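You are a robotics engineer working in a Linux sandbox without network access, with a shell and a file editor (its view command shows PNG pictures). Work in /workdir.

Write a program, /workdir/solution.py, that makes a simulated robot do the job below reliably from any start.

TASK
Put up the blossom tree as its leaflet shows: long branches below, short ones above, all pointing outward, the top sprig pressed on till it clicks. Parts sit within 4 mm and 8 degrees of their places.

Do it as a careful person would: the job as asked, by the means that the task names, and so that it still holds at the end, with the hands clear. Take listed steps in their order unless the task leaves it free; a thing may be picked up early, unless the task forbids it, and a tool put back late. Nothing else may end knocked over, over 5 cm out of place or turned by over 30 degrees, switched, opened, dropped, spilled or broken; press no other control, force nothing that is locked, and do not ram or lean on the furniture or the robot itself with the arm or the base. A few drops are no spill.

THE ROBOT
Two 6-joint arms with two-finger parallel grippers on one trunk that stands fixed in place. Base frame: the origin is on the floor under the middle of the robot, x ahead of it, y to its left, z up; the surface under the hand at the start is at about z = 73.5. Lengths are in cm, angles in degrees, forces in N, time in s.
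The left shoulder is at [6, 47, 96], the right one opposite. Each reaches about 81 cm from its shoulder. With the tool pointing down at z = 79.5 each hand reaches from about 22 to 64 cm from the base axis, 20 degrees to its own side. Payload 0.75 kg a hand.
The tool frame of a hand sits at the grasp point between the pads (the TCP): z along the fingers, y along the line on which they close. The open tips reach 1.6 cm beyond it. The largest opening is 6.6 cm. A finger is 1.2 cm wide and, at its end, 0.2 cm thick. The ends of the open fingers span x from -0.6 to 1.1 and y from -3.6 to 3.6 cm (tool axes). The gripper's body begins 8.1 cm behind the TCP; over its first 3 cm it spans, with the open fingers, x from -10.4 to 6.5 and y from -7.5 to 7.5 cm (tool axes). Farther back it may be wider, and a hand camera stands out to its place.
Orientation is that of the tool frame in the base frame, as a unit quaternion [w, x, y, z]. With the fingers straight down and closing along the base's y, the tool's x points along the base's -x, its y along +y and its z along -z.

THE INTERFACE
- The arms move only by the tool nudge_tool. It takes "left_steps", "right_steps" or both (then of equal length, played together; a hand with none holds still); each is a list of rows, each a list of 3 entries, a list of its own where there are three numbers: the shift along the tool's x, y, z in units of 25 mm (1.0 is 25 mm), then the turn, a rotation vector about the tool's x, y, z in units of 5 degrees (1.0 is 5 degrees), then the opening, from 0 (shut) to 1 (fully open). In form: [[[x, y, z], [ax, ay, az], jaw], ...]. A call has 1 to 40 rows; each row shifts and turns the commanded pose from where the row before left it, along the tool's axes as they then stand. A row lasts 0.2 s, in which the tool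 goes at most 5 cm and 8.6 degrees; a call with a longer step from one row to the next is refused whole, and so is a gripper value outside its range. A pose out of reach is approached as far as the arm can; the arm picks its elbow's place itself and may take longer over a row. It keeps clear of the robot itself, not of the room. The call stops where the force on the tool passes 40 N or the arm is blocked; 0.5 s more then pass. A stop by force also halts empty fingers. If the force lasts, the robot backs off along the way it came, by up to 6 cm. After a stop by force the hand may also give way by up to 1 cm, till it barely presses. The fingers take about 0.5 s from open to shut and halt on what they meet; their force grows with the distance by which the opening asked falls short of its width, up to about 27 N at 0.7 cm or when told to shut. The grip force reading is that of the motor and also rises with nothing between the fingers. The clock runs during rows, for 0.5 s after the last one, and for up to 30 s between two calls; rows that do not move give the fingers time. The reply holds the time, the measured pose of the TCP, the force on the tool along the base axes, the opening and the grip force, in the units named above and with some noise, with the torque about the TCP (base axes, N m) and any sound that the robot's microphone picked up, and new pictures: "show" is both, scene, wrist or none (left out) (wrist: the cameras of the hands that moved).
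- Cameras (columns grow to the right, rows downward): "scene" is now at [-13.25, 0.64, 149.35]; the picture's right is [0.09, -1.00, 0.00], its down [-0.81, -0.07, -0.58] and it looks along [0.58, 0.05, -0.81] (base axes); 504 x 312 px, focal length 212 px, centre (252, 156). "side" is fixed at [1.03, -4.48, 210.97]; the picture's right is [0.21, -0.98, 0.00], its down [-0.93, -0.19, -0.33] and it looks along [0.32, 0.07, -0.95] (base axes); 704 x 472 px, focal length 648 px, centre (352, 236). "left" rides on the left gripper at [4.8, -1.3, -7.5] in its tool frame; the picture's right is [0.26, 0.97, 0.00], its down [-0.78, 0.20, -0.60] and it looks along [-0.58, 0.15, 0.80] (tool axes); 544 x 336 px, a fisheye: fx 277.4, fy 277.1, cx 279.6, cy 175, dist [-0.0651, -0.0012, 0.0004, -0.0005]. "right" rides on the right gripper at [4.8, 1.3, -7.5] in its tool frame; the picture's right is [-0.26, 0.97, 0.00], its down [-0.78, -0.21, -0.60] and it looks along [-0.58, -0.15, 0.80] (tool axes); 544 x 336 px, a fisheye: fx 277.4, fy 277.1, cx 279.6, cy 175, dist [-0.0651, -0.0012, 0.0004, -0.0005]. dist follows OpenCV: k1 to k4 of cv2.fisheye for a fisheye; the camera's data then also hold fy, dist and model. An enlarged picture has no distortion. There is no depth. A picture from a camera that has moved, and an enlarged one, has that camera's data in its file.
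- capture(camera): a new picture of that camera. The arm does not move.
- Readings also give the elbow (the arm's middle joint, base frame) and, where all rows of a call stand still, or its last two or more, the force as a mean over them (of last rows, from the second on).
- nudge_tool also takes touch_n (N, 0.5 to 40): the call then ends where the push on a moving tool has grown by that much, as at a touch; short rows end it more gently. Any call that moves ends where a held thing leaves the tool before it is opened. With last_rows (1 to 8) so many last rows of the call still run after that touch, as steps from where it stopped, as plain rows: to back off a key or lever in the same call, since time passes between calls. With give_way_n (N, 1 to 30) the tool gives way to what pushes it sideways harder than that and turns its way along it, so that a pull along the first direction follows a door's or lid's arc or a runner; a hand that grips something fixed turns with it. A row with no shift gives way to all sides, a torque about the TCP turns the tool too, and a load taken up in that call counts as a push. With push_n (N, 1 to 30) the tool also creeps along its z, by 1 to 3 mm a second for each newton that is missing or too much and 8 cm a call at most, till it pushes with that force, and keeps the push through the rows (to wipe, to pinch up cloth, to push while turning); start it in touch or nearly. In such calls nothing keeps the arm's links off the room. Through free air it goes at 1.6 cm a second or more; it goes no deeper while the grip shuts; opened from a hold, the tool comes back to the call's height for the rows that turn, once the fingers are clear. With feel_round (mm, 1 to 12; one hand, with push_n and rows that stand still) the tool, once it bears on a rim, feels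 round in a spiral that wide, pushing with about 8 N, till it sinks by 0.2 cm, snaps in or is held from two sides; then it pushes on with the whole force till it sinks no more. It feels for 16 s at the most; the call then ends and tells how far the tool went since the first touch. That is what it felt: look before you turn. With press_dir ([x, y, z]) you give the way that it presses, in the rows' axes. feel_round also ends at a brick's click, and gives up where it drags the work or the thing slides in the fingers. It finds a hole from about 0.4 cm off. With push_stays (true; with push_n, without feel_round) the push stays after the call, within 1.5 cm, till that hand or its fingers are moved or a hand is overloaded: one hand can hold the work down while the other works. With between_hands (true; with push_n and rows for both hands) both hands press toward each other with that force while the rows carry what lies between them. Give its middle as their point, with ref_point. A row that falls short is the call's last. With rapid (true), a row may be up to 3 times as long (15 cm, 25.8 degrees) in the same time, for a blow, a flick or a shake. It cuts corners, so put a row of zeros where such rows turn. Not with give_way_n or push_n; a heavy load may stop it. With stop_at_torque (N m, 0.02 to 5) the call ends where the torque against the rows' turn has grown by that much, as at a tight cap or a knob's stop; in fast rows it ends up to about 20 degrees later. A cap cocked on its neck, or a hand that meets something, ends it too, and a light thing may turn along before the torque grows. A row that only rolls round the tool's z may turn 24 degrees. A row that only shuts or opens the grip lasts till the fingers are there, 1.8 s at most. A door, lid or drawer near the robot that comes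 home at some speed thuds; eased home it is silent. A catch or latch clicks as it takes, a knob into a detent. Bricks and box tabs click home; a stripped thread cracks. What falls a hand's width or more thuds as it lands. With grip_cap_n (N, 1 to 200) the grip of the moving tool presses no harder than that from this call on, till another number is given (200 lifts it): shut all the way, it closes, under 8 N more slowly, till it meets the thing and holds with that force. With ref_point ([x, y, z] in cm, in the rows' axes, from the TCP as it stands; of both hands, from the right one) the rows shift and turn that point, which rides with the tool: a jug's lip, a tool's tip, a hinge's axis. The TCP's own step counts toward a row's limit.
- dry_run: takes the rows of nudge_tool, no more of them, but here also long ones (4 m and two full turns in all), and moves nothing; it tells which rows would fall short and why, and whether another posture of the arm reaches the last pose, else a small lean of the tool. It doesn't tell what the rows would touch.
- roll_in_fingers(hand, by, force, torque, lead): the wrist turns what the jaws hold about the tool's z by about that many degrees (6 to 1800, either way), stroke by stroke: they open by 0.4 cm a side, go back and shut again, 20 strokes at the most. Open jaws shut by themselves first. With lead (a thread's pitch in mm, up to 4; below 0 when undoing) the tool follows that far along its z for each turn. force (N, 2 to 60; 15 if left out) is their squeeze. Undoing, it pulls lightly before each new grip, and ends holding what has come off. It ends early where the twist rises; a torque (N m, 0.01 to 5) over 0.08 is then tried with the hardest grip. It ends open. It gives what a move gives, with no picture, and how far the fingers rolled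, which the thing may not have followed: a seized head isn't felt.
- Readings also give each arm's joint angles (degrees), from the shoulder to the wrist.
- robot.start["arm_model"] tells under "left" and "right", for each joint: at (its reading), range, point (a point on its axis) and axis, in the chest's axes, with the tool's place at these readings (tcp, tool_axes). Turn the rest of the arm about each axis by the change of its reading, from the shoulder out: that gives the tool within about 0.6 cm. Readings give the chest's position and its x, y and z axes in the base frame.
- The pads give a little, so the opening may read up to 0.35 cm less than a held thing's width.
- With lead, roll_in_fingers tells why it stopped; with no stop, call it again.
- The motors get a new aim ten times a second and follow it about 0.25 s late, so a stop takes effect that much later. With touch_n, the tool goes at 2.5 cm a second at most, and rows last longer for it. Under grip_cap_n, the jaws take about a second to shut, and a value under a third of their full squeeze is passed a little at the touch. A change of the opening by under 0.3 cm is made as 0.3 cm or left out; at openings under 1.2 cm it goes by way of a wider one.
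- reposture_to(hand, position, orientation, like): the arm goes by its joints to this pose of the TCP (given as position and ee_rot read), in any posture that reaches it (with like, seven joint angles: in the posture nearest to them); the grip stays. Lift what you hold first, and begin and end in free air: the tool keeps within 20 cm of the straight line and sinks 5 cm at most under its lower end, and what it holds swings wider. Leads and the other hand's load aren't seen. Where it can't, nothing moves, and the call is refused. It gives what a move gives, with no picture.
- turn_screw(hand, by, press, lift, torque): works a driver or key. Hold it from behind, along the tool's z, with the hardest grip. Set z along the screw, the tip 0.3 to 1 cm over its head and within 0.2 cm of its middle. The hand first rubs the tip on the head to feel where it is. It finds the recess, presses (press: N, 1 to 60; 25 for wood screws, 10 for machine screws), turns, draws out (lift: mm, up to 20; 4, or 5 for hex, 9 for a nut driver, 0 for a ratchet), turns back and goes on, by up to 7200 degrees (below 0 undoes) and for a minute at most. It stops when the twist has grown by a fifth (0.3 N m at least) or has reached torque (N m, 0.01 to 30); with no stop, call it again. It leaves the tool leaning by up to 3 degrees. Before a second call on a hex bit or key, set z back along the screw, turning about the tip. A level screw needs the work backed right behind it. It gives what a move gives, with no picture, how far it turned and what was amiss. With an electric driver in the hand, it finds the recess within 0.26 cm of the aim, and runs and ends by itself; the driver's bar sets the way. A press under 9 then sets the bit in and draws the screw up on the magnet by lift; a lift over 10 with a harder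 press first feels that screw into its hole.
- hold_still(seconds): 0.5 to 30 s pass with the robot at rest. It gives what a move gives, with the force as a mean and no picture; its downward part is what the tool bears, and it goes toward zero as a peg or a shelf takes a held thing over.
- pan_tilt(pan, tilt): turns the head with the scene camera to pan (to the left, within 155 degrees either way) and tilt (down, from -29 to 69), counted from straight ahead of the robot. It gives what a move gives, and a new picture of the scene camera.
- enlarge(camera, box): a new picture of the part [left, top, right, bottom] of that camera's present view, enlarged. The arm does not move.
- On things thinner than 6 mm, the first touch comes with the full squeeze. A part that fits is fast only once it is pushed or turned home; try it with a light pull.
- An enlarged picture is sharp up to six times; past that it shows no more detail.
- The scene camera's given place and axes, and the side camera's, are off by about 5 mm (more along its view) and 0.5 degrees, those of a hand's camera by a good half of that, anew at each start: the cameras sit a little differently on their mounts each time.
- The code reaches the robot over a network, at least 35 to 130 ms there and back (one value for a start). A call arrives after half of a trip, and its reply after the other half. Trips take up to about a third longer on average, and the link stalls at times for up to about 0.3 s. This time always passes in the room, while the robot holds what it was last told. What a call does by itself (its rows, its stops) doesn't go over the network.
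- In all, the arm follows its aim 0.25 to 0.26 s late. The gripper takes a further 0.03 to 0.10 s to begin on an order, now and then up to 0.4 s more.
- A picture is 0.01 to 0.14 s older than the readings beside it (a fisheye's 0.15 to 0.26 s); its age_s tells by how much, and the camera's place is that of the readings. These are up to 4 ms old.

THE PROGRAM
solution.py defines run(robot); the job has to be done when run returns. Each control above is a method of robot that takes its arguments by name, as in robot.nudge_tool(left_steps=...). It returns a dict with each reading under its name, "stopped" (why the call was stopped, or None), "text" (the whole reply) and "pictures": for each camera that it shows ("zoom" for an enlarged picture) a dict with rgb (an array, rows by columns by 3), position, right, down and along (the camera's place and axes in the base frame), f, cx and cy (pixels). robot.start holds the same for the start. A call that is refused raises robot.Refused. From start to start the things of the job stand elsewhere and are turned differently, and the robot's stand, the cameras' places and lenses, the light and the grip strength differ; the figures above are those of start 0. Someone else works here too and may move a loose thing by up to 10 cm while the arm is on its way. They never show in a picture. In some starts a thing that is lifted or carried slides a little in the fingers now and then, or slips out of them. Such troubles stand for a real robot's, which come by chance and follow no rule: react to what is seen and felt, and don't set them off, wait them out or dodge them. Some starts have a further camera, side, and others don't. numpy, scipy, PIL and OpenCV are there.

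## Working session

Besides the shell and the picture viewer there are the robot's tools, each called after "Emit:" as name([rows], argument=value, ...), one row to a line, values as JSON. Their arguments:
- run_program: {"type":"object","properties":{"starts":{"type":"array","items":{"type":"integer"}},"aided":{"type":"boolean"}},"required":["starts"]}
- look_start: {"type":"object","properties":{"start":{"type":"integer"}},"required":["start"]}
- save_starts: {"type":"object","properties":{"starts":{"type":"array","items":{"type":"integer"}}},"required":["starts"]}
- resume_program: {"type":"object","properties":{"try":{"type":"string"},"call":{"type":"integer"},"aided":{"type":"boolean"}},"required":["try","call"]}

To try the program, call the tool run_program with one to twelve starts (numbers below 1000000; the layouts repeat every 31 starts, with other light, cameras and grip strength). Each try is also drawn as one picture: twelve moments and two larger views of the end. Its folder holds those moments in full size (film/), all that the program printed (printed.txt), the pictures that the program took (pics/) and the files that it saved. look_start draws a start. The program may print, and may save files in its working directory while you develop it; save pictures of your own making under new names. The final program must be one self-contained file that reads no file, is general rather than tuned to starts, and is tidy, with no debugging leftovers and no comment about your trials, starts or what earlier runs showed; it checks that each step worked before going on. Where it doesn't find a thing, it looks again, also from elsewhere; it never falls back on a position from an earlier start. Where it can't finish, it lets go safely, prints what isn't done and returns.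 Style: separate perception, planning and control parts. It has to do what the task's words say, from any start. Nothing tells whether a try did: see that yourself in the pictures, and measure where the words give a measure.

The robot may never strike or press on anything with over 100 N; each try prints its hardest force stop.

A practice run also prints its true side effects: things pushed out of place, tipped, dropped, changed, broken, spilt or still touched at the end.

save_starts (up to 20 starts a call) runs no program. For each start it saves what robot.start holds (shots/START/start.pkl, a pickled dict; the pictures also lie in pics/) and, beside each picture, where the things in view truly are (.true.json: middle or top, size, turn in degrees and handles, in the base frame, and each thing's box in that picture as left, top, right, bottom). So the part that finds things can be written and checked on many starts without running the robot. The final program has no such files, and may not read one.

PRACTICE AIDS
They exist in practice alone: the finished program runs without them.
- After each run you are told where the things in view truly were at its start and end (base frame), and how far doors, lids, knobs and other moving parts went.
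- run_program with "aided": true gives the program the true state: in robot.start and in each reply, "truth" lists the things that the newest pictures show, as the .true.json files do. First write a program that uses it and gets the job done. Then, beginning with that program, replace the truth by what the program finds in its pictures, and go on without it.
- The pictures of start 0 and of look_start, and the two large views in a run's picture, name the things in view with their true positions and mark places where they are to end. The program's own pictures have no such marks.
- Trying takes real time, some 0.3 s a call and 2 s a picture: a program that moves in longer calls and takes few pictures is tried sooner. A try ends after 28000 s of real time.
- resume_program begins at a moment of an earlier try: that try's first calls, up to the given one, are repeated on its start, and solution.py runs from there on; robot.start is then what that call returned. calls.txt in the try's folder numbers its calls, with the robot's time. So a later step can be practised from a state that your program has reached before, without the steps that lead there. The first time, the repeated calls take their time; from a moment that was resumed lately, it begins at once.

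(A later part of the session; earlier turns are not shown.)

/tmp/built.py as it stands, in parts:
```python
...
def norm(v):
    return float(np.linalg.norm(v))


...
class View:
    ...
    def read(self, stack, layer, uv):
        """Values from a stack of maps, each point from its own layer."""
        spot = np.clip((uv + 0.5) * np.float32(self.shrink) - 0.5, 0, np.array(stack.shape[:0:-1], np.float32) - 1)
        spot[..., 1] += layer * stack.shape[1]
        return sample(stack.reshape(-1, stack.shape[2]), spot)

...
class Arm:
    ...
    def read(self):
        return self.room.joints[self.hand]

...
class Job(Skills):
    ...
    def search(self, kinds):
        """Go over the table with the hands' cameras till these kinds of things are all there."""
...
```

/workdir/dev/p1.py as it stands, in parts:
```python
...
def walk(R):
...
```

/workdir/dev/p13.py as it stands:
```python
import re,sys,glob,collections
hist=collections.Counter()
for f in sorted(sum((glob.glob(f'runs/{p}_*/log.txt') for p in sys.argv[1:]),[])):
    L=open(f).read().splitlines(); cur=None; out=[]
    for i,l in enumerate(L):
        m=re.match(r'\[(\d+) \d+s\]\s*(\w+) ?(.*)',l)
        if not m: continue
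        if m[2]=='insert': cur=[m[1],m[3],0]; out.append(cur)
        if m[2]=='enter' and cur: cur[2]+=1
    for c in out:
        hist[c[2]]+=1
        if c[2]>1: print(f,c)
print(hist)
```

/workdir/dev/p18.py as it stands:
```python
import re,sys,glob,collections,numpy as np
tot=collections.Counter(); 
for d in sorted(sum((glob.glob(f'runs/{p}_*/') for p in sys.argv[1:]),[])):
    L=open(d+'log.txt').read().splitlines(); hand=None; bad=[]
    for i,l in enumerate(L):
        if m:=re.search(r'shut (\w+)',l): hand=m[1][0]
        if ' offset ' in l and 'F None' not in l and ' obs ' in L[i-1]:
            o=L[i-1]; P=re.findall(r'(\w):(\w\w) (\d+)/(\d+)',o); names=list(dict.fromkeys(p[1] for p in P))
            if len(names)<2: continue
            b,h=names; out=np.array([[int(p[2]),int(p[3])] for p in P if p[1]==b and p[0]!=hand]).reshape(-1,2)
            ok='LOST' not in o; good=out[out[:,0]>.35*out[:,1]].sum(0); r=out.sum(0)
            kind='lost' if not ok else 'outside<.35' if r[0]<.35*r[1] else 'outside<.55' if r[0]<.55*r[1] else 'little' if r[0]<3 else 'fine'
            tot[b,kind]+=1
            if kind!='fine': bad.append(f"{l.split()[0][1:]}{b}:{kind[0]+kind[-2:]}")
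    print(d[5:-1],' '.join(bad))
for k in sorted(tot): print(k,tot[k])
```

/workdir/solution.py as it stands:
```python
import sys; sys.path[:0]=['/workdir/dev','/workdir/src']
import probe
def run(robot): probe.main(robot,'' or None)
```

Emit:
run_program(starts=[426,427,428,429,430,431,432,433,434,435,436,437])

```text
start 426: the program ran to its end; ended at 952 s after 534 calls; force stops 0; side effects: none; picture: runs/061_start426/film.png
truly, at the start (base frame, cm): blue glazed pot middle [55.8, -1.8, 77.1], turned -63.0 degrees; tree trunk middle [40.7, -6.6, 82.9], turned -89.0 degrees; long branch middle [39.1, 6.0, 76.8], turned -75.0 degrees; long branch middle [47.4, 13.5, 78.8], turned 91.0 degrees; long branch middle [56.5, 19.1, 75.5], turned 90.0 degrees; long branch middle [60.2, -16.8, 76.0], turned 167.0 degrees; short branch middle [37.2, -20.7, 76.0], turned 30.0 degrees; short branch middle [40.0, -28.3, 76.4], turned 172.0 degrees; short branch middle [57.6, -33.3, 75.3], turned -96.0 degrees; top sprig middle [46.8, -16.8, 75.5], turned 145.0 degrees
truly, at the end (base frame, cm): blue glazed pot middle [54.5, -6.0, 77.1], turned -44.0 degrees; tree trunk middle [54.5, -6.0, 85.0], turned -44.0 degrees; long branch middle [44.1, -6.3, 87.4], turned -179.0 degrees; long branch middle [65.0, -5.7, 87.2], turned 1.0 degrees; long branch middle [54.3, 4.4, 86.4], turned 91.0 degrees; long branch middle [54.8, -16.4, 86.6], turned -89.0 degrees; short branch middle [58.7, -10.3, 91.5], turned -44.0 degrees; short branch middle [49.1, -8.4, 91.9], turned -154.0 degrees; short branch middle [57.1, -0.6, 92.3], turned 66.0 degrees; top sprig middle [54.3, -6.0, 95.8], turned 172.0 degrees
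truly, parts that move: red gift box front wall turns from 90 (shut) to 0 (open) degrees: 0 at the start, 0 to 0 on the way, 0 at the end; red gift box right front ear turns from 90 (shut) to 0 (open) degrees: -0 at the start, -0 to -0 on the way, -0 at the end; red gift box left front ear turns from 90 (shut) to 0 (open) degrees: -0 at the start, -0 to -0 on the way, -0 at the end
DONE
off 0.00/0.0 0.00/0.0 0.00/0.0 0.00/0.0 0.00/0.0 0.00/0.0 0.00/0.0 0.00/0.0 cpu 166 wall 1375

start 427: the program ran to its end; ended at 875 s after 514 calls; force stops 0; side effects: none; picture: runs/061_start427/film.png
truly, at the start (base frame, cm): blue glazed pot middle [56.9, 6.7, 77.1], turned 85.0 degrees; tree trunk middle [35.9, -11.1, 82.7], turned -1.0 degrees; long branch middle [29.3, 20.6, 78.8], turned 92.0 degrees; long branch middle [38.5, 20.9, 78.8], turned 92.0 degrees; long branch middle [47.7, 21.2, 78.8], turned 92.0 degrees; long branch middle [56.9, 21.5, 78.8], turned 92.0 degrees; short branch middle [44.0, -17.3, 76.4], turned 170.0 degrees; short branch middle [47.1, -5.1, 76.4], turned 159.0 degrees; short branch middle [56.6, -9.6, 76.4], turned -51.0 degrees; top sprig middle [35.0, 7.7, 75.5], turned 48.0 degrees; blossom tree work board middle [55.5, 1.6, 75.4], turned -88.0 degrees
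truly, at the end (base frame, cm): blue glazed pot middle [56.9, 6.7, 77.1], turned 85.0 degrees; tree trunk middle [56.9, 6.7, 85.0], turned 84.0 degrees; long branch middle [48.9, 0.1, 86.4], turned -141.0 degrees; long branch middle [63.5, -1.4, 87.4], turned -51.0 degrees; long branch middle [65.0, 13.3, 86.6], turned 39.0 degrees; long branch middle [50.3, 14.7, 87.2], turned 129.0 degrees; short branch middle [51.1, 5.4, 92.3], turned -166.0 degrees; short branch middle [57.7, 12.6, 91.5], turned 84.0 degrees; short branch middle [62.2, 3.9, 91.9], turned -26.0 degrees; top sprig middle [56.7, 6.8, 95.8], turned 154.0 degrees
DONE
off 0.00/0.0 0.00/0.0 0.00/0.0 0.00/0.0 0.00/0.0 0.00/0.0 0.00/0.0 0.00/0.0 cpu 117 wall 1237

start 428: the program ran to its end; ended at 1097 s after 631 calls; force stops 0; side effects: none; picture: runs/061_start428/film.png
truly, at the start (base frame, cm): blue glazed pot middle [51.4, 4.6, 77.1], turned 170.0 degrees; tree trunk middle [36.2, 8.1, 82.7], turned -65.0 degrees; long branch middle [31.5, 27.0, 75.5], turned 87.0 degrees; long branch middle [41.7, 22.2, 78.8], turned 89.0 degrees; long branch middle [50.8, 21.9, 78.8], turned 89.0 degrees; long branch middle [60.0, 21.7, 78.8], turned 89.0 degrees; short branch middle [28.4, -17.1, 76.0], turned 91.0 degrees; short branch middle [44.0, -19.9, 76.4], turned 107.0 degrees; short branch middle [51.9, -28.3, 75.9], turned -93.0 degrees; top sprig middle [42.1, -7.9, 75.5], turned -159.0 degrees; blossom tree work board middle [57.5, 1.9, 75.4], turned -91.0 degrees
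truly, at the end (base frame, cm): blue glazed pot middle [51.4, 4.6, 77.1], turned 170.0 degrees; tree trunk middle [51.4, 4.6, 85.0], turned 81.0 degrees; long branch middle [59.8, 10.8, 86.6], turned 36.0 degrees; long branch middle [45.2, 13.0, 87.2], turned 126.0 degrees; long branch middle [43.0, -1.6, 86.4], turned -144.0 degrees; long branch middle [57.6, -3.8, 87.4], turned -54.0 degrees; short branch middle [56.5, 1.5, 91.9], turned -29.0 degrees; short branch middle [52.5, 10.5, 91.5], turned 81.0 degrees; short branch middle [45.5, 3.6, 92.3], turned -169.0 degrees; top sprig middle [51.2, 4.6, 95.8], turned 179.0 degrees
Setback: the long or its seat has moved.
DONE
off 0.00/0.0 0.00/0.0 0.00/0.0 0.00/0.0 0.00/0.0 0.00/0.0 0.00/0.0 0.00/0.0 cpu 131 wall 1535

start 429: the program ran to its end; ended at 814 s after 518 calls; force stops 0; side effects: none; picture: runs/061_start429/film.png
truly, at the start (base frame, cm): blue glazed pot middle [48.8, -5.7, 77.1], turned 41.0 degrees; tree trunk middle [32.0, -6.3, 82.7], turned -4.0 degrees; long branch middle [30.7, 30.0, 75.3], turned -128.0 degrees; long branch middle [34.2, 7.5, 77.2], turned 151.0 degrees; long branch middle [50.1, 18.7, 78.8], turned 91.0 degrees; long branch middle [60.5, 26.4, 75.4], turned 81.0 degrees; short branch middle [28.2, -28.9, 75.5], turned 97.0 degrees; short branch middle [39.0, -33.8, 75.5], turned 70.0 degrees; short branch middle [49.9, -30.1, 75.5], turned 127.0 degrees; top sprig middle [57.1, -20.5, 75.5], turned 145.0 degrees; blossom tree work board middle [57.6, -1.0, 75.4], turned -89.0 degrees
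truly, at the end (base frame, cm): blue glazed pot middle [48.8, -5.7, 77.1], turned 41.0 degrees; tree trunk middle [48.8, -5.7, 85.0], turned 41.0 degrees; long branch middle [38.4, -5.0, 86.4], turned 176.0 degrees; long branch middle [48.2, -16.1, 87.4], turned -94.0 degrees; long branch middle [49.5, 4.7, 87.2], turned 86.0 degrees; long branch middle [59.3, -6.4, 86.6], turned -4.0 degrees; short branch middle [53.5, -2.0, 91.5], turned 41.0 degrees; short branch middle [50.8, -11.4, 91.9], turned -69.0 degrees; short branch middle [43.7, -2.6, 92.3], turned 151.0 degrees; top sprig middle [48.6, -5.6, 95.8], turned 147.0 degrees
Setback: the right arm stopped: stopped in row 5 (right hand): the held thing left the tool; the commanded pose is now the measured one.
DONE
off 0.00/0.0 0.00/0.0 0.00/0.0 0.00/0.0 0.00/0.0 0.00/0.0 0.00/0.0 0.00/0.0 cpu 131 wall 1159

start 430: the program ran to its end; ended at 880 s after 550 calls; force stops 0; side effects: none; picture: runs/061_start430/film.png
truly, at the start (base frame, cm): blue glazed pot middle [53.0, -3.4, 77.1], turned 23.0 degrees; tree trunk middle [33.8, -15.5, 78.7], turned -87.0 degrees; long branch middle [37.0, 16.1, 77.1], turned 105.0 degrees; long branch middle [42.6, 19.8, 78.8], turned 92.0 degrees; long branch middle [52.9, 14.3, 77.2], turned 128.0 degrees; long branch middle [59.0, 15.9, 77.1], turned -104.0 degrees; short branch middle [39.3, -21.7, 76.0], turned -12.0 degrees; short branch middle [47.3, -21.1, 76.4], turned 110.0 degrees; short branch middle [62.2, -29.9, 75.5], turned 4.0 degrees; top sprig middle [64.2, -18.3, 75.5], turned 141.0 degrees
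truly, at the end (base frame, cm): blue glazed pot middle [53.0, -3.4, 77.1], turned 23.0 degrees; tree trunk middle [53.0, -3.4, 85.0], turned -158.0 degrees; long branch middle [49.0, -13.0, 87.2], turned -113.0 degrees; long branch middle [43.4, 0.6, 86.6], turned 157.0 degrees; long branch middle [57.1, 6.2, 87.4], turned 67.0 degrees; long branch middle [62.6, -7.5, 86.4], turned -23.0 degrees; short branch middle [53.0, 2.5, 91.9], turned 92.0 degrees; short branch middle [47.4, -5.5, 91.5], turned -158.0 degrees; short branch middle [56.8, -8.0, 92.3], turned -48.0 degrees; top sprig middle [52.9, -3.2, 95.8], turned 122.0 degrees
truly, parts that move: red gift box right front ear turns from 90 (shut) to 0 (open) degrees: -0 at the start, -0 to -0 on the way, -0 at the end; red gift box front wall turns from 90 (shut) to 0 (open) degrees: 0 at the start, 0 to 0 on the way, 0 at the end; red gift box left front ear turns from 90 (shut) to 0 (open) degrees: -0 at the start, -0 to -0 on the way, -0 at the end
Setback: the left hand's camera has seen too little.
Setback: the long has moved.
DONE
off 0.00/0.0 0.00/0.0 0.00/0.0 0.00/0.0 0.00/0.0 0.00/0.0 0.00/0.0 0.00/0.0 cpu 134 wall 1247

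start 431: the program ran to its end; ended at 1077 s after 588 calls; force stops 0; side effects: none; picture: runs/061_start431/film.png
truly, at the start (base frame, cm): blue glazed pot middle [46.6, -6.5, 77.1], turned -124.0 degrees; tree trunk middle [36.3, -35.6, 81.8], turned -85.0 degrees; long branch middle [26.0, 10.4, 76.5], turned -112.0 degrees; long branch middle [24.3, -6.2, 76.6], turned -132.0 degrees; long branch middle [50.7, 12.6, 78.8], turned 90.0 degrees; long branch middle [59.9, 12.6, 78.8], turned 90.0 degrees; short branch middle [55.6, -21.4, 76.4], turned -72.0 degrees; short branch middle [40.7, -27.9, 76.0], turned 144.0 degrees; short branch middle [49.4, -25.8, 78.7], turned -90.0 degrees; top sprig middle [58.1, -31.3, 75.5], turned 178.0 degrees; blossom tree work board middle [57.7, -7.3, 75.4], turned -90.0 degrees
truly, at the end (base frame, cm): blue glazed pot middle [46.6, -6.5, 77.1], turned -124.0 degrees; tree trunk middle [46.6, -6.4, 85.0], turned -124.0 degrees; long branch middle [36.4, -8.4, 86.6], turned -169.0 degrees; long branch middle [48.6, -16.7, 87.2], turned -79.0 degrees; long branch middle [44.6, 3.8, 87.4], turned 101.0 degrees; long branch middle [56.8, -4.4, 86.4], turned 11.0 degrees; short branch middle [43.3, -1.5, 91.9], turned 126.0 degrees; short branch middle [52.3, -8.1, 92.3], turned -14.0 degrees; short branch middle [43.0, -11.2, 91.5], turned -124.0 degrees; top sprig middle [46.5, -6.2, 95.8], turned 96.0 degrees
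Setback: the left arm stopped: stopped in row 8 (left hand): the held thing left the tool; the commanded pose is now the measured one.
DONE
off 0.00/0.0 0.00/0.0 0.00/0.0 0.00/0.0 0.00/0.0 0.00/0.0 0.00/0.0 0.00/0.0 cpu 165 wall 1477

start 432: the program ran to its end; ended at 978 s after 560 calls; force stops 0; side effects: none; picture: runs/061_start432/film.png
truly, at the start (base frame, cm): blue glazed pot middle [53.5, -3.1, 77.1], turned -124.0 degrees; tree trunk middle [36.7, -5.5, 82.9], turned -89.0 degrees; long branch middle [35.5, 19.2, 75.5], turned 111.0 degrees; long branch middle [43.6, 14.5, 78.8], turned 91.0 degrees; long branch middle [52.8, 14.7, 78.8], turned 91.0 degrees; long branch middle [62.0, 14.8, 78.8], turned 91.0 degrees; short branch middle [31.5, -25.8, 76.3], turned -154.0 degrees; short branch middle [39.2, -16.2, 75.8], turned -173.0 degrees; short branch middle [54.9, -17.4, 76.4], turned 146.0 degrees; top sprig middle [64.8, -18.4, 75.5], turned -106.0 degrees; blossom tree work board middle [60.1, -5.2, 75.4], turned -89.0 degrees
truly, at the end (base frame, cm): blue glazed pot middle [53.5, -3.1, 77.1], turned -124.0 degrees; tree trunk middle [53.5, -3.1, 85.0], turned 146.0 degrees; long branch middle [63.8, -1.1, 87.4], turned 11.0 degrees; long branch middle [43.3, -5.0, 87.2], turned -169.0 degrees; long branch middle [51.6, 7.2, 86.6], turned 101.0 degrees; long branch middle [55.5, -13.3, 86.4], turned -79.0 degrees; short branch middle [51.8, -8.8, 92.3], turned -104.0 degrees; short branch middle [48.7, 0.5, 91.5], turned 146.0 degrees; short branch middle [58.5, 0.2, 91.9], turned 36.0 degrees; top sprig middle [53.4, -2.9, 95.8], turned 125.0 degrees
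truly, parts that move: red gift box left front ear turns from 90 (shut) to 0 (open) degrees: -0 at the start, -0 to -0 on the way, -0 at the end; red gift box front wall turns from 90 (shut) to 0 (open) degrees: 0 at the start, 0 to 0 on the way, 0 at the end; red gift box right front ear turns from 90 (shut) to 0 (open) degrees: -0 at the start, -0 to -0 on the way, -0 at the end
DONE
off 0.00/0.0 0.00/0.0 0.00/0.0 0.00/0.0 0.00/0.0 0.00/0.0 0.00/0.0 0.00/0.0 cpu 133 wall 1389

start 433: the program ran to its end; ended at 870 s after 503 calls; force stops 0; side effects: none; picture: runs/061_start433/film.png
truly, at the start (base frame, cm): blue glazed pot middle [59.7, -11.5, 77.1], turned 164.0 degrees; tree trunk middle [43.6, -1.3, 82.7], turned -30.0 degrees; long branch middle [34.0, 13.9, 78.8], turned 90.0 degrees; long branch middle [43.2, 13.9, 78.8], turned 90.0 degrees; long branch middle [57.1, 6.5, 77.1], turned -71.0 degrees; long branch middle [58.3, 27.1, 75.1], turned 147.0 degrees; short branch middle [30.4, -6.7, 75.9], turned 129.0 degrees; short branch middle [34.0, -34.5, 75.8], turned -158.0 degrees; short branch middle [56.2, -38.5, 75.5], turned -27.0 degrees; top sprig middle [38.4, -15.7, 75.5], turned -141.0 degrees; blossom tree work board middle [59.5, -6.0, 75.4], turned -90.0 degrees
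truly, at the end (base frame, cm): blue glazed pot middle [56.0, -12.0, 77.1], turned 180.0 degrees; tree trunk middle [56.0, -12.0, 85.0], turned 1.0 degrees; long branch middle [48.5, -4.8, 86.4], turned 136.0 degrees; long branch middle [63.3, -4.6, 87.2], turned 46.0 degrees; long branch middle [63.5, -19.3, 86.6], turned -44.0 degrees; long branch middle [48.8, -19.5, 87.4], turned -134.0 degrees; short branch middle [53.9, -17.6, 91.9], turned -109.0 degrees; short branch middle [62.0, -12.2, 91.5], turned 1.0 degrees; short branch middle [54.1, -6.4, 92.3], turned 111.0 degrees; top sprig middle [56.0, -11.8, 95.8], turned 90.0 degrees
truly, parts that move: red gift box front wall turns from 90 (shut) to 0 (open) degrees: 0 at the start, 0 to 0 on the way, 0 at the end; red gift box left front ear turns from 90 (shut) to 0 (open) degrees: -0 at the start, -0 to -0 on the way, -0 at the end; red gift box right front ear turns from 90 (shut) to 0 (open) degrees: -0 at the start, -0 to -0 on the way, -0 at the end
DONE
off 0.00/0.0 0.00/0.0 0.00/0.0 0.00/0.0 0.00/0.0 0.00/0.0 0.00/0.0 0.00/0.0 cpu 116 wall 1275

start 434: the program ran to its end; ended at 1006 s after 573 calls; force stops 0; side effects: none; picture: runs/061_start434/film.png
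truly, at the start (base frame, cm): blue glazed pot middle [54.2, 0.1, 77.1], turned 177.0 degrees; tree trunk middle [38.6, 3.0, 82.9], turned -89.0 degrees; long branch middle [37.1, 28.1, 75.5], turned 93.0 degrees; long branch middle [41.1, 13.4, 75.9], turned -7.0 degrees; long branch middle [51.2, 21.4, 75.9], turned -64.0 degrees; long branch middle [60.2, 22.1, 77.1], turned -81.0 degrees; short branch middle [37.5, -11.3, 76.8], turned 83.0 degrees; short branch middle [63.4, -24.1, 75.9], turned -51.0 degrees; short branch middle [44.5, -20.7, 76.4], turned -63.0 degrees; top sprig middle [54.8, 12.1, 75.5], turned 83.0 degrees; blossom tree work board middle [62.1, 3.5, 75.4], turned -89.0 degrees
truly, at the end (base frame, cm): blue glazed pot middle [51.1, 2.6, 77.1], turned 179.0 degrees; tree trunk middle [51.1, 2.6, 85.0], turned -1.0 degrees; long branch middle [43.8, 10.0, 86.4], turned 134.0 degrees; long branch middle [58.3, -4.9, 86.6], turned -46.0 degrees; long branch middle [58.6, 9.8, 87.2], turned 44.0 degrees; long branch middle [43.5, -4.7, 87.4], turned -136.0 degrees; short branch middle [57.0, 2.2, 91.5], turned -1.0 degrees; short branch middle [48.7, -2.9, 91.9], turned -111.0 degrees; short branch middle [49.4, 8.3, 92.3], turned 109.0 degrees; top sprig middle [51.0, 2.8, 95.8], turned 93.0 degrees
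truly, parts that move: red gift box left lid wing turns from 90 (shut) to 0 (open) degrees: 0 at the start, 0 to 0 on the way, 0 at the end; red gift box left back ear turns from 90 (shut) to 0 (open) degrees: 0 at the start, 0 to 0 on the way, 0 at the end; red gift box front wall turns from 90 (shut) to 0 (open) degrees: 0 at the start, 0 to 0 on the way, 0 at the end; red gift box left outer wall turns from 90 (shut) to 0 (open) degrees: 0 at the start, 0 to 0 on the way, 0 at the end; red gift box right front ear turns from 90 (shut) to 0 (open) degrees: -0 at the start, -0 to -0 on the way, -0 at the end; red gift box left wall top turns from 90 (shut) to 0 (open) degrees: -0 at the start, -0 to -0 on the way, -0 at the end; red gift box left inner wall turns from 90 (shut) to 0 (open) degrees: -0 at the start, -0 to -0 on the way, -0 at the end; red gift box left front ear turns from 90 (shut) to 0 (open) degrees: -0 at the start, -0 to -0 on the way, -0 at the end
Setback: the left arm can't reach that far.
DONE
off 0.00/0.0 0.00/0.0 0.00/0.0 0.00/0.0 0.00/0.0 0.00/0.0 0.00/0.0 0.00/0.0 cpu 151 wall 1408

start 435: the program ran to its end; ended at 1114 s after 623 calls; force stops 0; side effects: none; picture: runs/061_start435/film.png
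truly, at the start (base frame, cm): blue glazed pot middle [54.0, -4.1, 77.1], turned -107.0 degrees; tree trunk middle [34.8, -12.1, 79.8], turned -85.0 degrees; long branch middle [36.2, 18.9, 78.8], turned 88.0 degrees; long branch middle [45.4, 18.6, 78.8], turned 88.0 degrees; long branch middle [54.6, 18.4, 78.8], turned 88.0 degrees; long branch middle [63.8, 18.1, 78.8], turned 88.0 degrees; short branch middle [63.9, -21.6, 76.4], turned 143.0 degrees; short branch middle [38.0, -26.0, 75.5], turned 97.0 degrees; short branch middle [53.6, -19.2, 76.3], turned -93.0 degrees; top sprig middle [43.2, -11.5, 75.5], turned -108.0 degrees; blossom tree work board middle [61.1, -1.7, 75.4], turned -92.0 degrees
truly, at the end (base frame, cm): blue glazed pot middle [54.0, -4.1, 77.1], turned -107.0 degrees; tree trunk middle [54.0, -4.1, 85.0], turned -15.0 degrees; long branch middle [45.0, -9.3, 87.4], turned -150.0 degrees; long branch middle [63.1, 1.1, 87.2], turned 30.0 degrees; long branch middle [48.9, 4.9, 86.4], turned 120.0 degrees; long branch middle [59.2, -13.2, 86.6], turned -60.0 degrees; short branch middle [50.4, -8.9, 91.9], turned -125.0 degrees; short branch middle [59.7, -5.9, 91.5], turned -15.0 degrees; short branch middle [53.8, 1.8, 92.3], turned 95.0 degrees; top sprig middle [54.0, -3.9, 95.8], turned 87.0 degrees
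truly, parts that move: red gift box right front ear turns from 90 (shut) to 0 (open) degrees: -0 at the start, -0 to -0 on the way, -0 at the end; red gift box front wall turns from 90 (shut) to 0 (open) degrees: 0 at the start, 0 to 0 on the way, 0 at the end; red gift box left front ear turns from 90 (shut) to 0 (open) degrees: -0 at the start, -0 to -0 on the way, -0 at the end; red gift box back wall turns from 90 (shut) to 0 (open) degrees: -0 at the start, -0 to -0 on the way, -0 at the end; red gift box left back ear turns from 90 (shut) to 0 (open) degrees: 0 at the start, 0 to 0 on the way, 0 at the end; red gift box lid turns from 90 (shut) to 0 (open) degrees: -0 at the start, -0 to -0 on the way, -0 at the end; red gift box left outer wall turns from 90 (shut) to 0 (open) degrees: 0 at the start, 0 to 0 on the way, 0 at the end; red gift box left wall top turns from 90 (shut) to 0 (open) degrees: -0 at the start, -0 to -0 on the way, -0 at the end
DONE
off 0.00/0.0 0.00/0.0 0.00/0.0 0.00/0.0 0.00/0.0 0.00/0.0 0.00/0.0 0.00/0.0 cpu 117 wall 1525

start 436: the program ran to its end; ended at 983 s after 576 calls; force stops 0; side effects: none; picture: runs/061_start436/film.png
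truly, at the start (base frame, cm): blue glazed pot middle [53.9, 2.0, 77.1], turned -90.0 degrees; tree trunk middle [40.3, -4.2, 82.7], turned -148.0 degrees; long branch middle [32.3, 27.3, 75.5], turned 105.0 degrees; long branch middle [42.2, 25.7, 75.4], turned -69.0 degrees; long branch middle [52.9, 21.9, 78.8], turned 90.0 degrees; long branch middle [63.6, 26.9, 75.5], turned 89.0 degrees; short branch middle [38.2, -17.9, 76.4], turned 77.0 degrees; short branch middle [60.5, -26.2, 75.9], turned -84.0 degrees; short branch middle [48.6, -10.3, 76.4], turned -118.0 degrees; top sprig middle [43.7, -20.7, 75.5], turned -12.0 degrees; blossom tree work board middle [59.9, 2.0, 75.4], turned -90.0 degrees
truly, at the end (base frame, cm): blue glazed pot middle [50.0, 4.1, 77.1], turned -92.0 degrees; tree trunk middle [50.0, 4.1, 85.0], turned -90.0 degrees; long branch middle [57.4, 11.4, 86.4], turned 45.0 degrees; long branch middle [42.7, -3.3, 86.6], turned -135.0 degrees; long branch middle [42.7, 11.5, 87.4], turned 135.0 degrees; long branch middle [57.4, -3.3, 87.2], turned -45.0 degrees; short branch middle [49.8, -1.9, 91.5], turned -90.0 degrees; short branch middle [55.7, 5.9, 92.3], turned 20.0 degrees; short branch middle [44.5, 6.4, 91.9], turned 160.0 degrees; top sprig middle [49.8, 4.0, 95.8], turned -167.0 degrees
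truly, parts that move: red gift box right front ear turns from 90 (shut) to 0 (open) degrees: -0 at the start, -0 to -0 on the way, -0 at the end; red gift box front wall turns from 90 (shut) to 0 (open) degrees: 0 at the start, 0 to 0 on the way, 0 at the end; red gift box left front ear turns from 90 (shut) to 0 (open) degrees: -0 at the start, -0 to -0 on the way, -0 at the end
Setback: the long or its seat has moved.
Setback: the sprig has moved.
DONE
off 0.00/0.0 0.00/0.0 0.00/0.0 0.00/0.0 0.00/0.0 0.00/0.0 0.00/0.0 0.00/0.0 cpu 159 wall 1363

start 437: the program ran to its end; ended at 890 s after 530 calls; force stops 0; side effects: none; picture: runs/061_start437/film.png
truly, at the start (base frame, cm): blue glazed pot middle [47.0, 2.4, 77.1], turned -12.0 degrees; tree trunk middle [33.6, 4.0, 82.9], turned -92.0 degrees; long branch middle [37.7, 19.9, 77.1], turned 96.0 degrees; long branch middle [41.5, 23.6, 78.8], turned 88.0 degrees; long branch middle [50.7, 23.3, 78.8], turned 88.0 degrees; long branch middle [55.8, 21.2, 77.1], turned -99.0 degrees; short branch middle [43.6, -27.8, 75.5], turned -137.0 degrees; short branch middle [62.0, -7.1, 76.4], turned -3.0 degrees; short branch middle [44.2, -19.3, 76.4], turned 2.0 degrees; top sprig middle [31.0, -6.0, 75.5], turned 63.0 degrees; blossom tree work board middle [57.1, 3.1, 75.4], turned -92.0 degrees
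truly, at the end (base frame, cm): blue glazed pot middle [47.0, 2.4, 77.1], turned -12.0 degrees; tree trunk middle [47.0, 2.4, 85.0], turned -12.0 degrees; long branch middle [38.3, -3.4, 87.4], turned -147.0 degrees; long branch middle [41.2, 11.1, 86.4], turned 123.0 degrees; long branch middle [55.7, 8.2, 87.2], turned 33.0 degrees; long branch middle [52.7, -6.3, 86.6], turned -57.0 degrees; short branch middle [46.4, 8.3, 92.3], turned 98.0 degrees; short branch middle [52.8, 1.0, 91.5], turned -12.0 degrees; short branch middle [43.7, -2.6, 91.9], turned -122.0 degrees; top sprig middle [47.0, 2.6, 95.8], turned 85.0 degrees
DONE
off 0.00/0.0 0.00/0.0 0.00/0.0 0.00/0.0 0.00/0.0 0.00/0.0 0.00/0.0 0.00/0.0 cpu 136 wall 1261
```

```bash
cd /workdir && for s in 428 436; do grep -B9 -A3 "or its seat has moved" runs/061_start$s/log.txt | grep -v -E "anchor|seats" | cut -c1-180; echo; done; grep -B14 "seen too little" runs/061_start430/log.txt | cut -c1-150; echo; grep -B7 "can't reach that far" runs/061_start434/log.txt | cut -c1-170; dev/py dev/p18.py 061 | grep -v "^061"; dev/py dev/p13.py 061 | tail -1; grep -h " force " runs/061_*/log.txt runs/058_*/log.txt | python3 -c "
import sys,re,numpy as np
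L=[(np.linalg.norm(eval(re.search(r'force \w+ (\[.*?\])',l)[1])),l.strip()) for l in sys.stdin]
for f,l in sorted(L)[-6:]: print(round(f),l[:90])"
```

```text
[175 322s] best_put 0.9
[175 322s] insert long  [ 53  41  62 -11  56 -84]
[176 323s]  park right
[183 344s]  obs l:lo 7/13 r:lo 3/15 s:lo 0/2 l:tr 48/59 r:tr 44/54 s:tr 22/27 -> long LOST trunk 0.01cm 0.1d 
[183 344s]  obs l:lo 11/14 r:lo 8/8 s:lo 0/0 l:tr 48/59 r:tr 44/54 s:tr 22/27 -> long 3.22cm 47.3d  trunk 0.02cm 0.1d 
[183 344s]  offset [-1.5  -2.1   4.57] [-27.   32.8  20.8] F [0.7, -0.7, 2.1]
[183 344s]  fix long 
[183 344s]   enter long 
[183 344s]    SETBACK the long or its seat has moved
[183 344s]   part_from long 
[183 344s] stand_clear
[184 347s]  shut left 0.89 32.9

[128 282s]  offset [-0.03  0.11  3.15] [ 0.2 -0.1  0.2] F [-9.5, 5.6, -0.5]
[132 288s]  obs l:lo 3/6 r:lo 4/8 s:lo 4/10 l:tr 30/37 r:tr 62/66 s:tr 52/60 -> long LOST trunk 0.01cm 0.0d 
[132 288s]  obs l:lo 3/6 r:lo 4/8 s:lo 4/10 l:tr 30/37 r:tr 62/66 s:tr 53/60 -> long LOST trunk 0.01cm 0.0d 
[132 288s]  offset [-0.03  0.07  3.16] [ 0.2 -0.1  0.2] F [-6.4, 4.5, 0.4]
[136 298s]  obs l:lo 3/7 r:lo 4/14 s:lo 13/18 l:tr 30/36 r:tr 69/75 s:tr 95/112 -> long LOST trunk 0.01cm 0.1d 
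[136 298s]  obs l:lo 3/8 r:lo 4/14 s:lo 14/18 l:tr 30/36 r:tr 69/75 s:tr 95/112 -> long 4.05cm 54.3d  trunk 0.02cm 0.1d 
[136 298s]  offset [-2.05  0.95  4.97] [  6.   50.3 -19.6] F [-4.2, 2.8, 0.0]
[136 298s]  fix long 
[136 298s]   enter long 
[136 298s]    SETBACK the long or its seat has moved
[136 298s]   part_from long 
[136 298s] stand_clear
[137 302s]  shut left 0.9 33.3

[0 0s] anchor left [0. 0. 0. 0. 0. 0.]
[2 4s] anchor right [0. 0. 0. 0. 0. 0.]
[4 8s] survey
[14 9s]  obs s:po 129/132 -> pot 0.11cm 0.1d 
[14 9s]  parts lo[36 16]/140? lo[53 14]/84? sh[ 62 -30]/127? sh[ 47 -21]/126? lo[43 20]/3? sp[ 63 -18]/68? sp[58 17]/103? sp[ 38 -18]/77? sure 0 of 8
[14 9s] ---- step trunk cpu 10
[16 22s] obs l:po 88/101 -> pot 0.20cm 0.1d 
[18 25s] obs l:po 100/103 -> pot 0.11cm 0.1d 
[18 25s] SETBACK the left hand's camera has seen too little

[447 816s] insert short  [  44   51   33   -6   69 -138]
[447 816s]  anchor left [-0.03  0.13 -0.4  -0.07 -0.28  0.64]
[448 817s]  park right
[454 834s]  obs l:sh 2/2 r:sh 16/18 s:sh 11/13 l:tr 17/26 r:tr 56/64 s:tr 47/59 -> short 0.14cm 4.2d  trunk 0.05cm 0.1d 
[454 834s]  offset [ 0.12 -0.24  3.09] [-3.9 -1.5 -0.8] F [-5.8, 6.6, -0.6]
[454 834s]  fix short 
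[454 834s]   enter short 
[454 834s]    SETBACK the left arm can't reach that far
('lo', 'fine') 150
('lo', 'lost') 2
('lo', 'outside<.55') 1
('sh', 'fine') 113
('sh', 'outside<.55') 1
('sp', 'fine') 36
('tr', 'fine') 36
('tr', 'lost') 1
Counter({1: 109, 2: 2})
18 [444 770s]    force left [13.4, -12.6, 1.4] settle
19 [449 778s]    force left [13.8, -12.3, 2.6] settle
19 [442 766s]    force left [13.8, -13.0, 1.1] follow
19 [445 771s]    force left [14.6, -12.8, 0.5] settle
22 [120 245s]   force left [12.1, -10.0, -14.7] follow
29 [119 244s]   force left [22.5, -14.5, -11.7] follow
```

```bash
cd /workdir && dev/py dev/build.py && cat dev/build.py && sed -n 1,40p solution.py && grep -n "#" solution.py | cut -c1-170 && grep -n -E "print\(|open\(|pickle|import |os\.|sys\." solution.py | cut -c1-150
```

```text
/workdir/solution.py 2969 lines
# concatenates src/*.py into the self-contained solution.py
import re,sys,glob,os
HEAD='''"""Puts up the blossom tree: the trunk into the pot, four long branches, three short ones, and the sprig till it clicks.

Perception fits models of the kit to the cameras' pictures, and keeps the things' poses and the arms' errors in one filter.
Planning chooses grasps, hand-overs, seats and free ways. Control drives the soft arms and checks every step by sight.
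Lengths are in cm. A pose is a 4x4 matrix in the base frame unless said otherwise.
"""
'''
ORDER=[('a_math','Geometry'),('b_arm','The arms\' kinematics'),('c_shapes','Rough shapes'),('d_models','Perception: models of things'),('e_kit','Perception: the kit'),
       ('f_vision','Perception: fitting models to pictures'),('g_world','Perception: what is known of the room'),('j_eyes','Perception: finding and following the things'),
       ('h_motion','Planning: free ways'),('i_grasps','Planning: grasps'),('l_plan','Planning: what to do next, and how'),
       ('k_control','Control: the arms'),('m_skills','Control: moves and skills'),('n_job','The job')]
imports,parts=[],[]
for name,title in ORDER:
    body=[]
    for line in open(f'/workdir/src/{name}.py').read().splitlines():
        if re.match(r'from [a-z]_\w+ import \*',line): continue
        if re.match(r'(from \S+ )?import ',line):
            if line not in imports: imports.append(line)
            continue
        body.append(line)
    parts.append(f"# {'-'*118}\n# {title}\n# {'-'*118}\n\n"+'\n'.join(body).strip('\n')+'\n')
third=lambda l: bool(re.search('numpy|cv2|scipy',l))
key=lambda l: l.split()[1]
text=HEAD+'\n'.join(sorted([l for l in imports if not third(l)],key=key))+'\n\n'+'\n'.join(sorted([l for l in imports if third(l)],key=key))+'\n\n\n'+'\n\n'.join(parts)
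out=sys.argv[1] if len(sys.argv)>1 else '/workdir/solution.py'
open(out,'w').write(text); compile(text,out,'exec'); print(out,len(text.splitlines()),'lines')
"""Puts up the blossom tree: the trunk into the pot, four long branches, three short ones, and the sprig till it clicks.

Perception fits models of the kit to the cameras' pictures, and keeps the things' poses and the arms' errors in one filter.
Planning chooses grasps, hand-overs, seats and free ways. Control drives the soft arms and checks every step by sight.
Lengths are in cm. A pose is a 4x4 matrix in the base frame unless said otherwise.
"""
from contextlib import suppress
from copy import copy
from functools import cached_property, lru_cache
from operator import attrgetter
import re
from typing import NamedTuple

import cv2
import numpy as np
from scipy import ndimage
from scipy.spatial.transform import Rotation


# ----------------------------------------------------------------------------------------------------------------------
# Geometry
# ----------------------------------------------------------------------------------------------------------------------

UP = np.array([0.0, 0.0, 1.0])
RANDOM = np.random.default_rng(0)


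def unit(v):
    v = np.asarray(v, float)
    return v / np.maximum(np.linalg.norm(v, axis=-1, keepdims=True), 1e-12)


def norm(v):
    return float(np.linalg.norm(v))


def pose(R=None, p=None):
    T = np.eye(4)
    if R is not None:
        T[:3, :3] = R
20:# ----------------------------------------------------------------------------------------------------------------------
21:# Geometry
22:# ----------------------------------------------------------------------------------------------------------------------
133:# ----------------------------------------------------------------------------------------------------------------------
134:# The arms' kinematics
135:# ----------------------------------------------------------------------------------------------------------------------
205:# ----------------------------------------------------------------------------------------------------------------------
206:# Rough shapes
207:# ----------------------------------------------------------------------------------------------------------------------
327:# ----------------------------------------------------------------------------------------------------------------------
328:# Perception: models of things
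329:# ----------------------------------------------------------------------------------------------------------------------
468:# ----------------------------------------------------------------------------------------------------------------------
469:# Perception: the kit
470:# ----------------------------------------------------------------------------------------------------------------------
559:# ----------------------------------------------------------------------------------------------------------------------
560:# Perception: fitting models to pictures
561:# ----------------------------------------------------------------------------------------------------------------------
563:# For each paint, with the board at BOARD_TINT: mean and spread of lightness ln(G), warmth ln(R/B) and hue ln(RB/GG),
564:# then the slopes of warmth on lightness, of hue on lightness and of hue on warmth.
817:# ----------------------------------------------------------------------------------------------------------------------
818:# Perception: what is known of the room
819:# ----------------------------------------------------------------------------------------------------------------------
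1112:# ----------------------------------------------------------------------------------------------------------------------
1113:# Perception: finding and following the things
1114:# ----------------------------------------------------------------------------------------------------------------------
1469:# ----------------------------------------------------------------------------------------------------------------------
1470:# Planning: free ways
1471:# ----------------------------------------------------------------------------------------------------------------------
1605:# ----------------------------------------------------------------------------------------------------------------------
1606:# Planning: grasps
1607:# ----------------------------------------------------------------------------------------------------------------------
1721:# ----------------------------------------------------------------------------------------------------------------------
1722:# Planning: what to do next, and how
1723:# ----------------------------------------------------------------------------------------------------------------------
2145:# ----------------------------------------------------------------------------------------------------------------------
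2146:# Control: the arms
2147:# ----------------------------------------------------------------------------------------------------------------------
2149:# A joint rests off its command by a sag, and by a friction band against its last move; both grow with its load.
2318:# ----------------------------------------------------------------------------------------------------------------------
2319:# Control: moves and skills
2320:# ----------------------------------------------------------------------------------------------------------------------
2722:# ----------------------------------------------------------------------------------------------------------------------
2723:# The job
2724:# ----------------------------------------------------------------------------------------------------------------------
2728:MISHAPS = (Setback, ArithmeticError, LookupError, ValueError)  # a fit or a plan that breaks down is a setback too
7:from contextlib import suppress
8:from copy import copy
9:from functools import cached_property, lru_cache
10:from operator import attrgetter
11:import re
12:from typing import NamedTuple
14:import cv2
15:import numpy as np
16:from scipy import ndimage
17:from scipy.spatial.transform import Rotation
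2942:                print(f"Setback: {setback}.")
2958:        print("Not mounted:", ", ".join(undone))
2966:        print("The tree stands, and the sprig has clicked on.")
2968:        print(f"Giving up: {reason}.")
```

```bash
cd /workdir && grep -n -i -E "\b(start [0-9]|trial|run [0-9]|earlier|tuned|debug|todo|hack|truth|practice)" solution.py | cut -c1-170; python3 - <<'EOF'
import ast,re,collections
src=open('/workdir/solution.py').read(); t=ast.parse(src)
names=collections.Counter(re.findall(r'[A-Za-z_]\w*',src))
defs=[n.name for n in ast.walk(t) if isinstance(n,(ast.FunctionDef,ast.ClassDef))]
tops=[x.id for n in t.body if isinstance(n,ast.Assign) for tg in n.targets for x in ast.walk(tg) if isinstance(x,ast.Name)]
print('unused',[d for d in defs+tops if names[d]==1 and not d.startswith('__')])
print('lines',src.count('\n'),'bytes',len(src))
EOF
wc -l src/*.py
```

```text
1945:        """The straight slides of the whole tree, from where an earlier move has taken it, that keep it on the board and off the holders."""
unused []
lines 2969 bytes 160492
   114 src/a_math.py
    68 src/b_arm.py
   120 src/c_shapes.py
   138 src/d_models.py
    87 src/e_kit.py
   254 src/f_vision.py
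   291 src/g_world.py
   132 src/h_motion.py
   112 src/i_grasps.py
   353 src/j_eyes.py
   171 src/k_control.py
   421 src/l_plan.py
   400 src/m_skills.py
   246 src/n_job.py
  2907 total
```

```bash
cd /workdir && cmp solution.py backup/solution_v14.py && wc -l solution.py && dev/py dev/lint.py && ls -d runs/* 2>/dev/null | tail -5; ls
```

```text
2969 solution.py
/tmp/built.py 2969 lines
unknown attributes {'SIDES'} longest line 150
runs/061_start433
runs/061_start434
runs/061_start435
runs/061_start436
runs/061_start437
backup
dev
log.txt
pics
runs
shots
solution.py
src
start0
```

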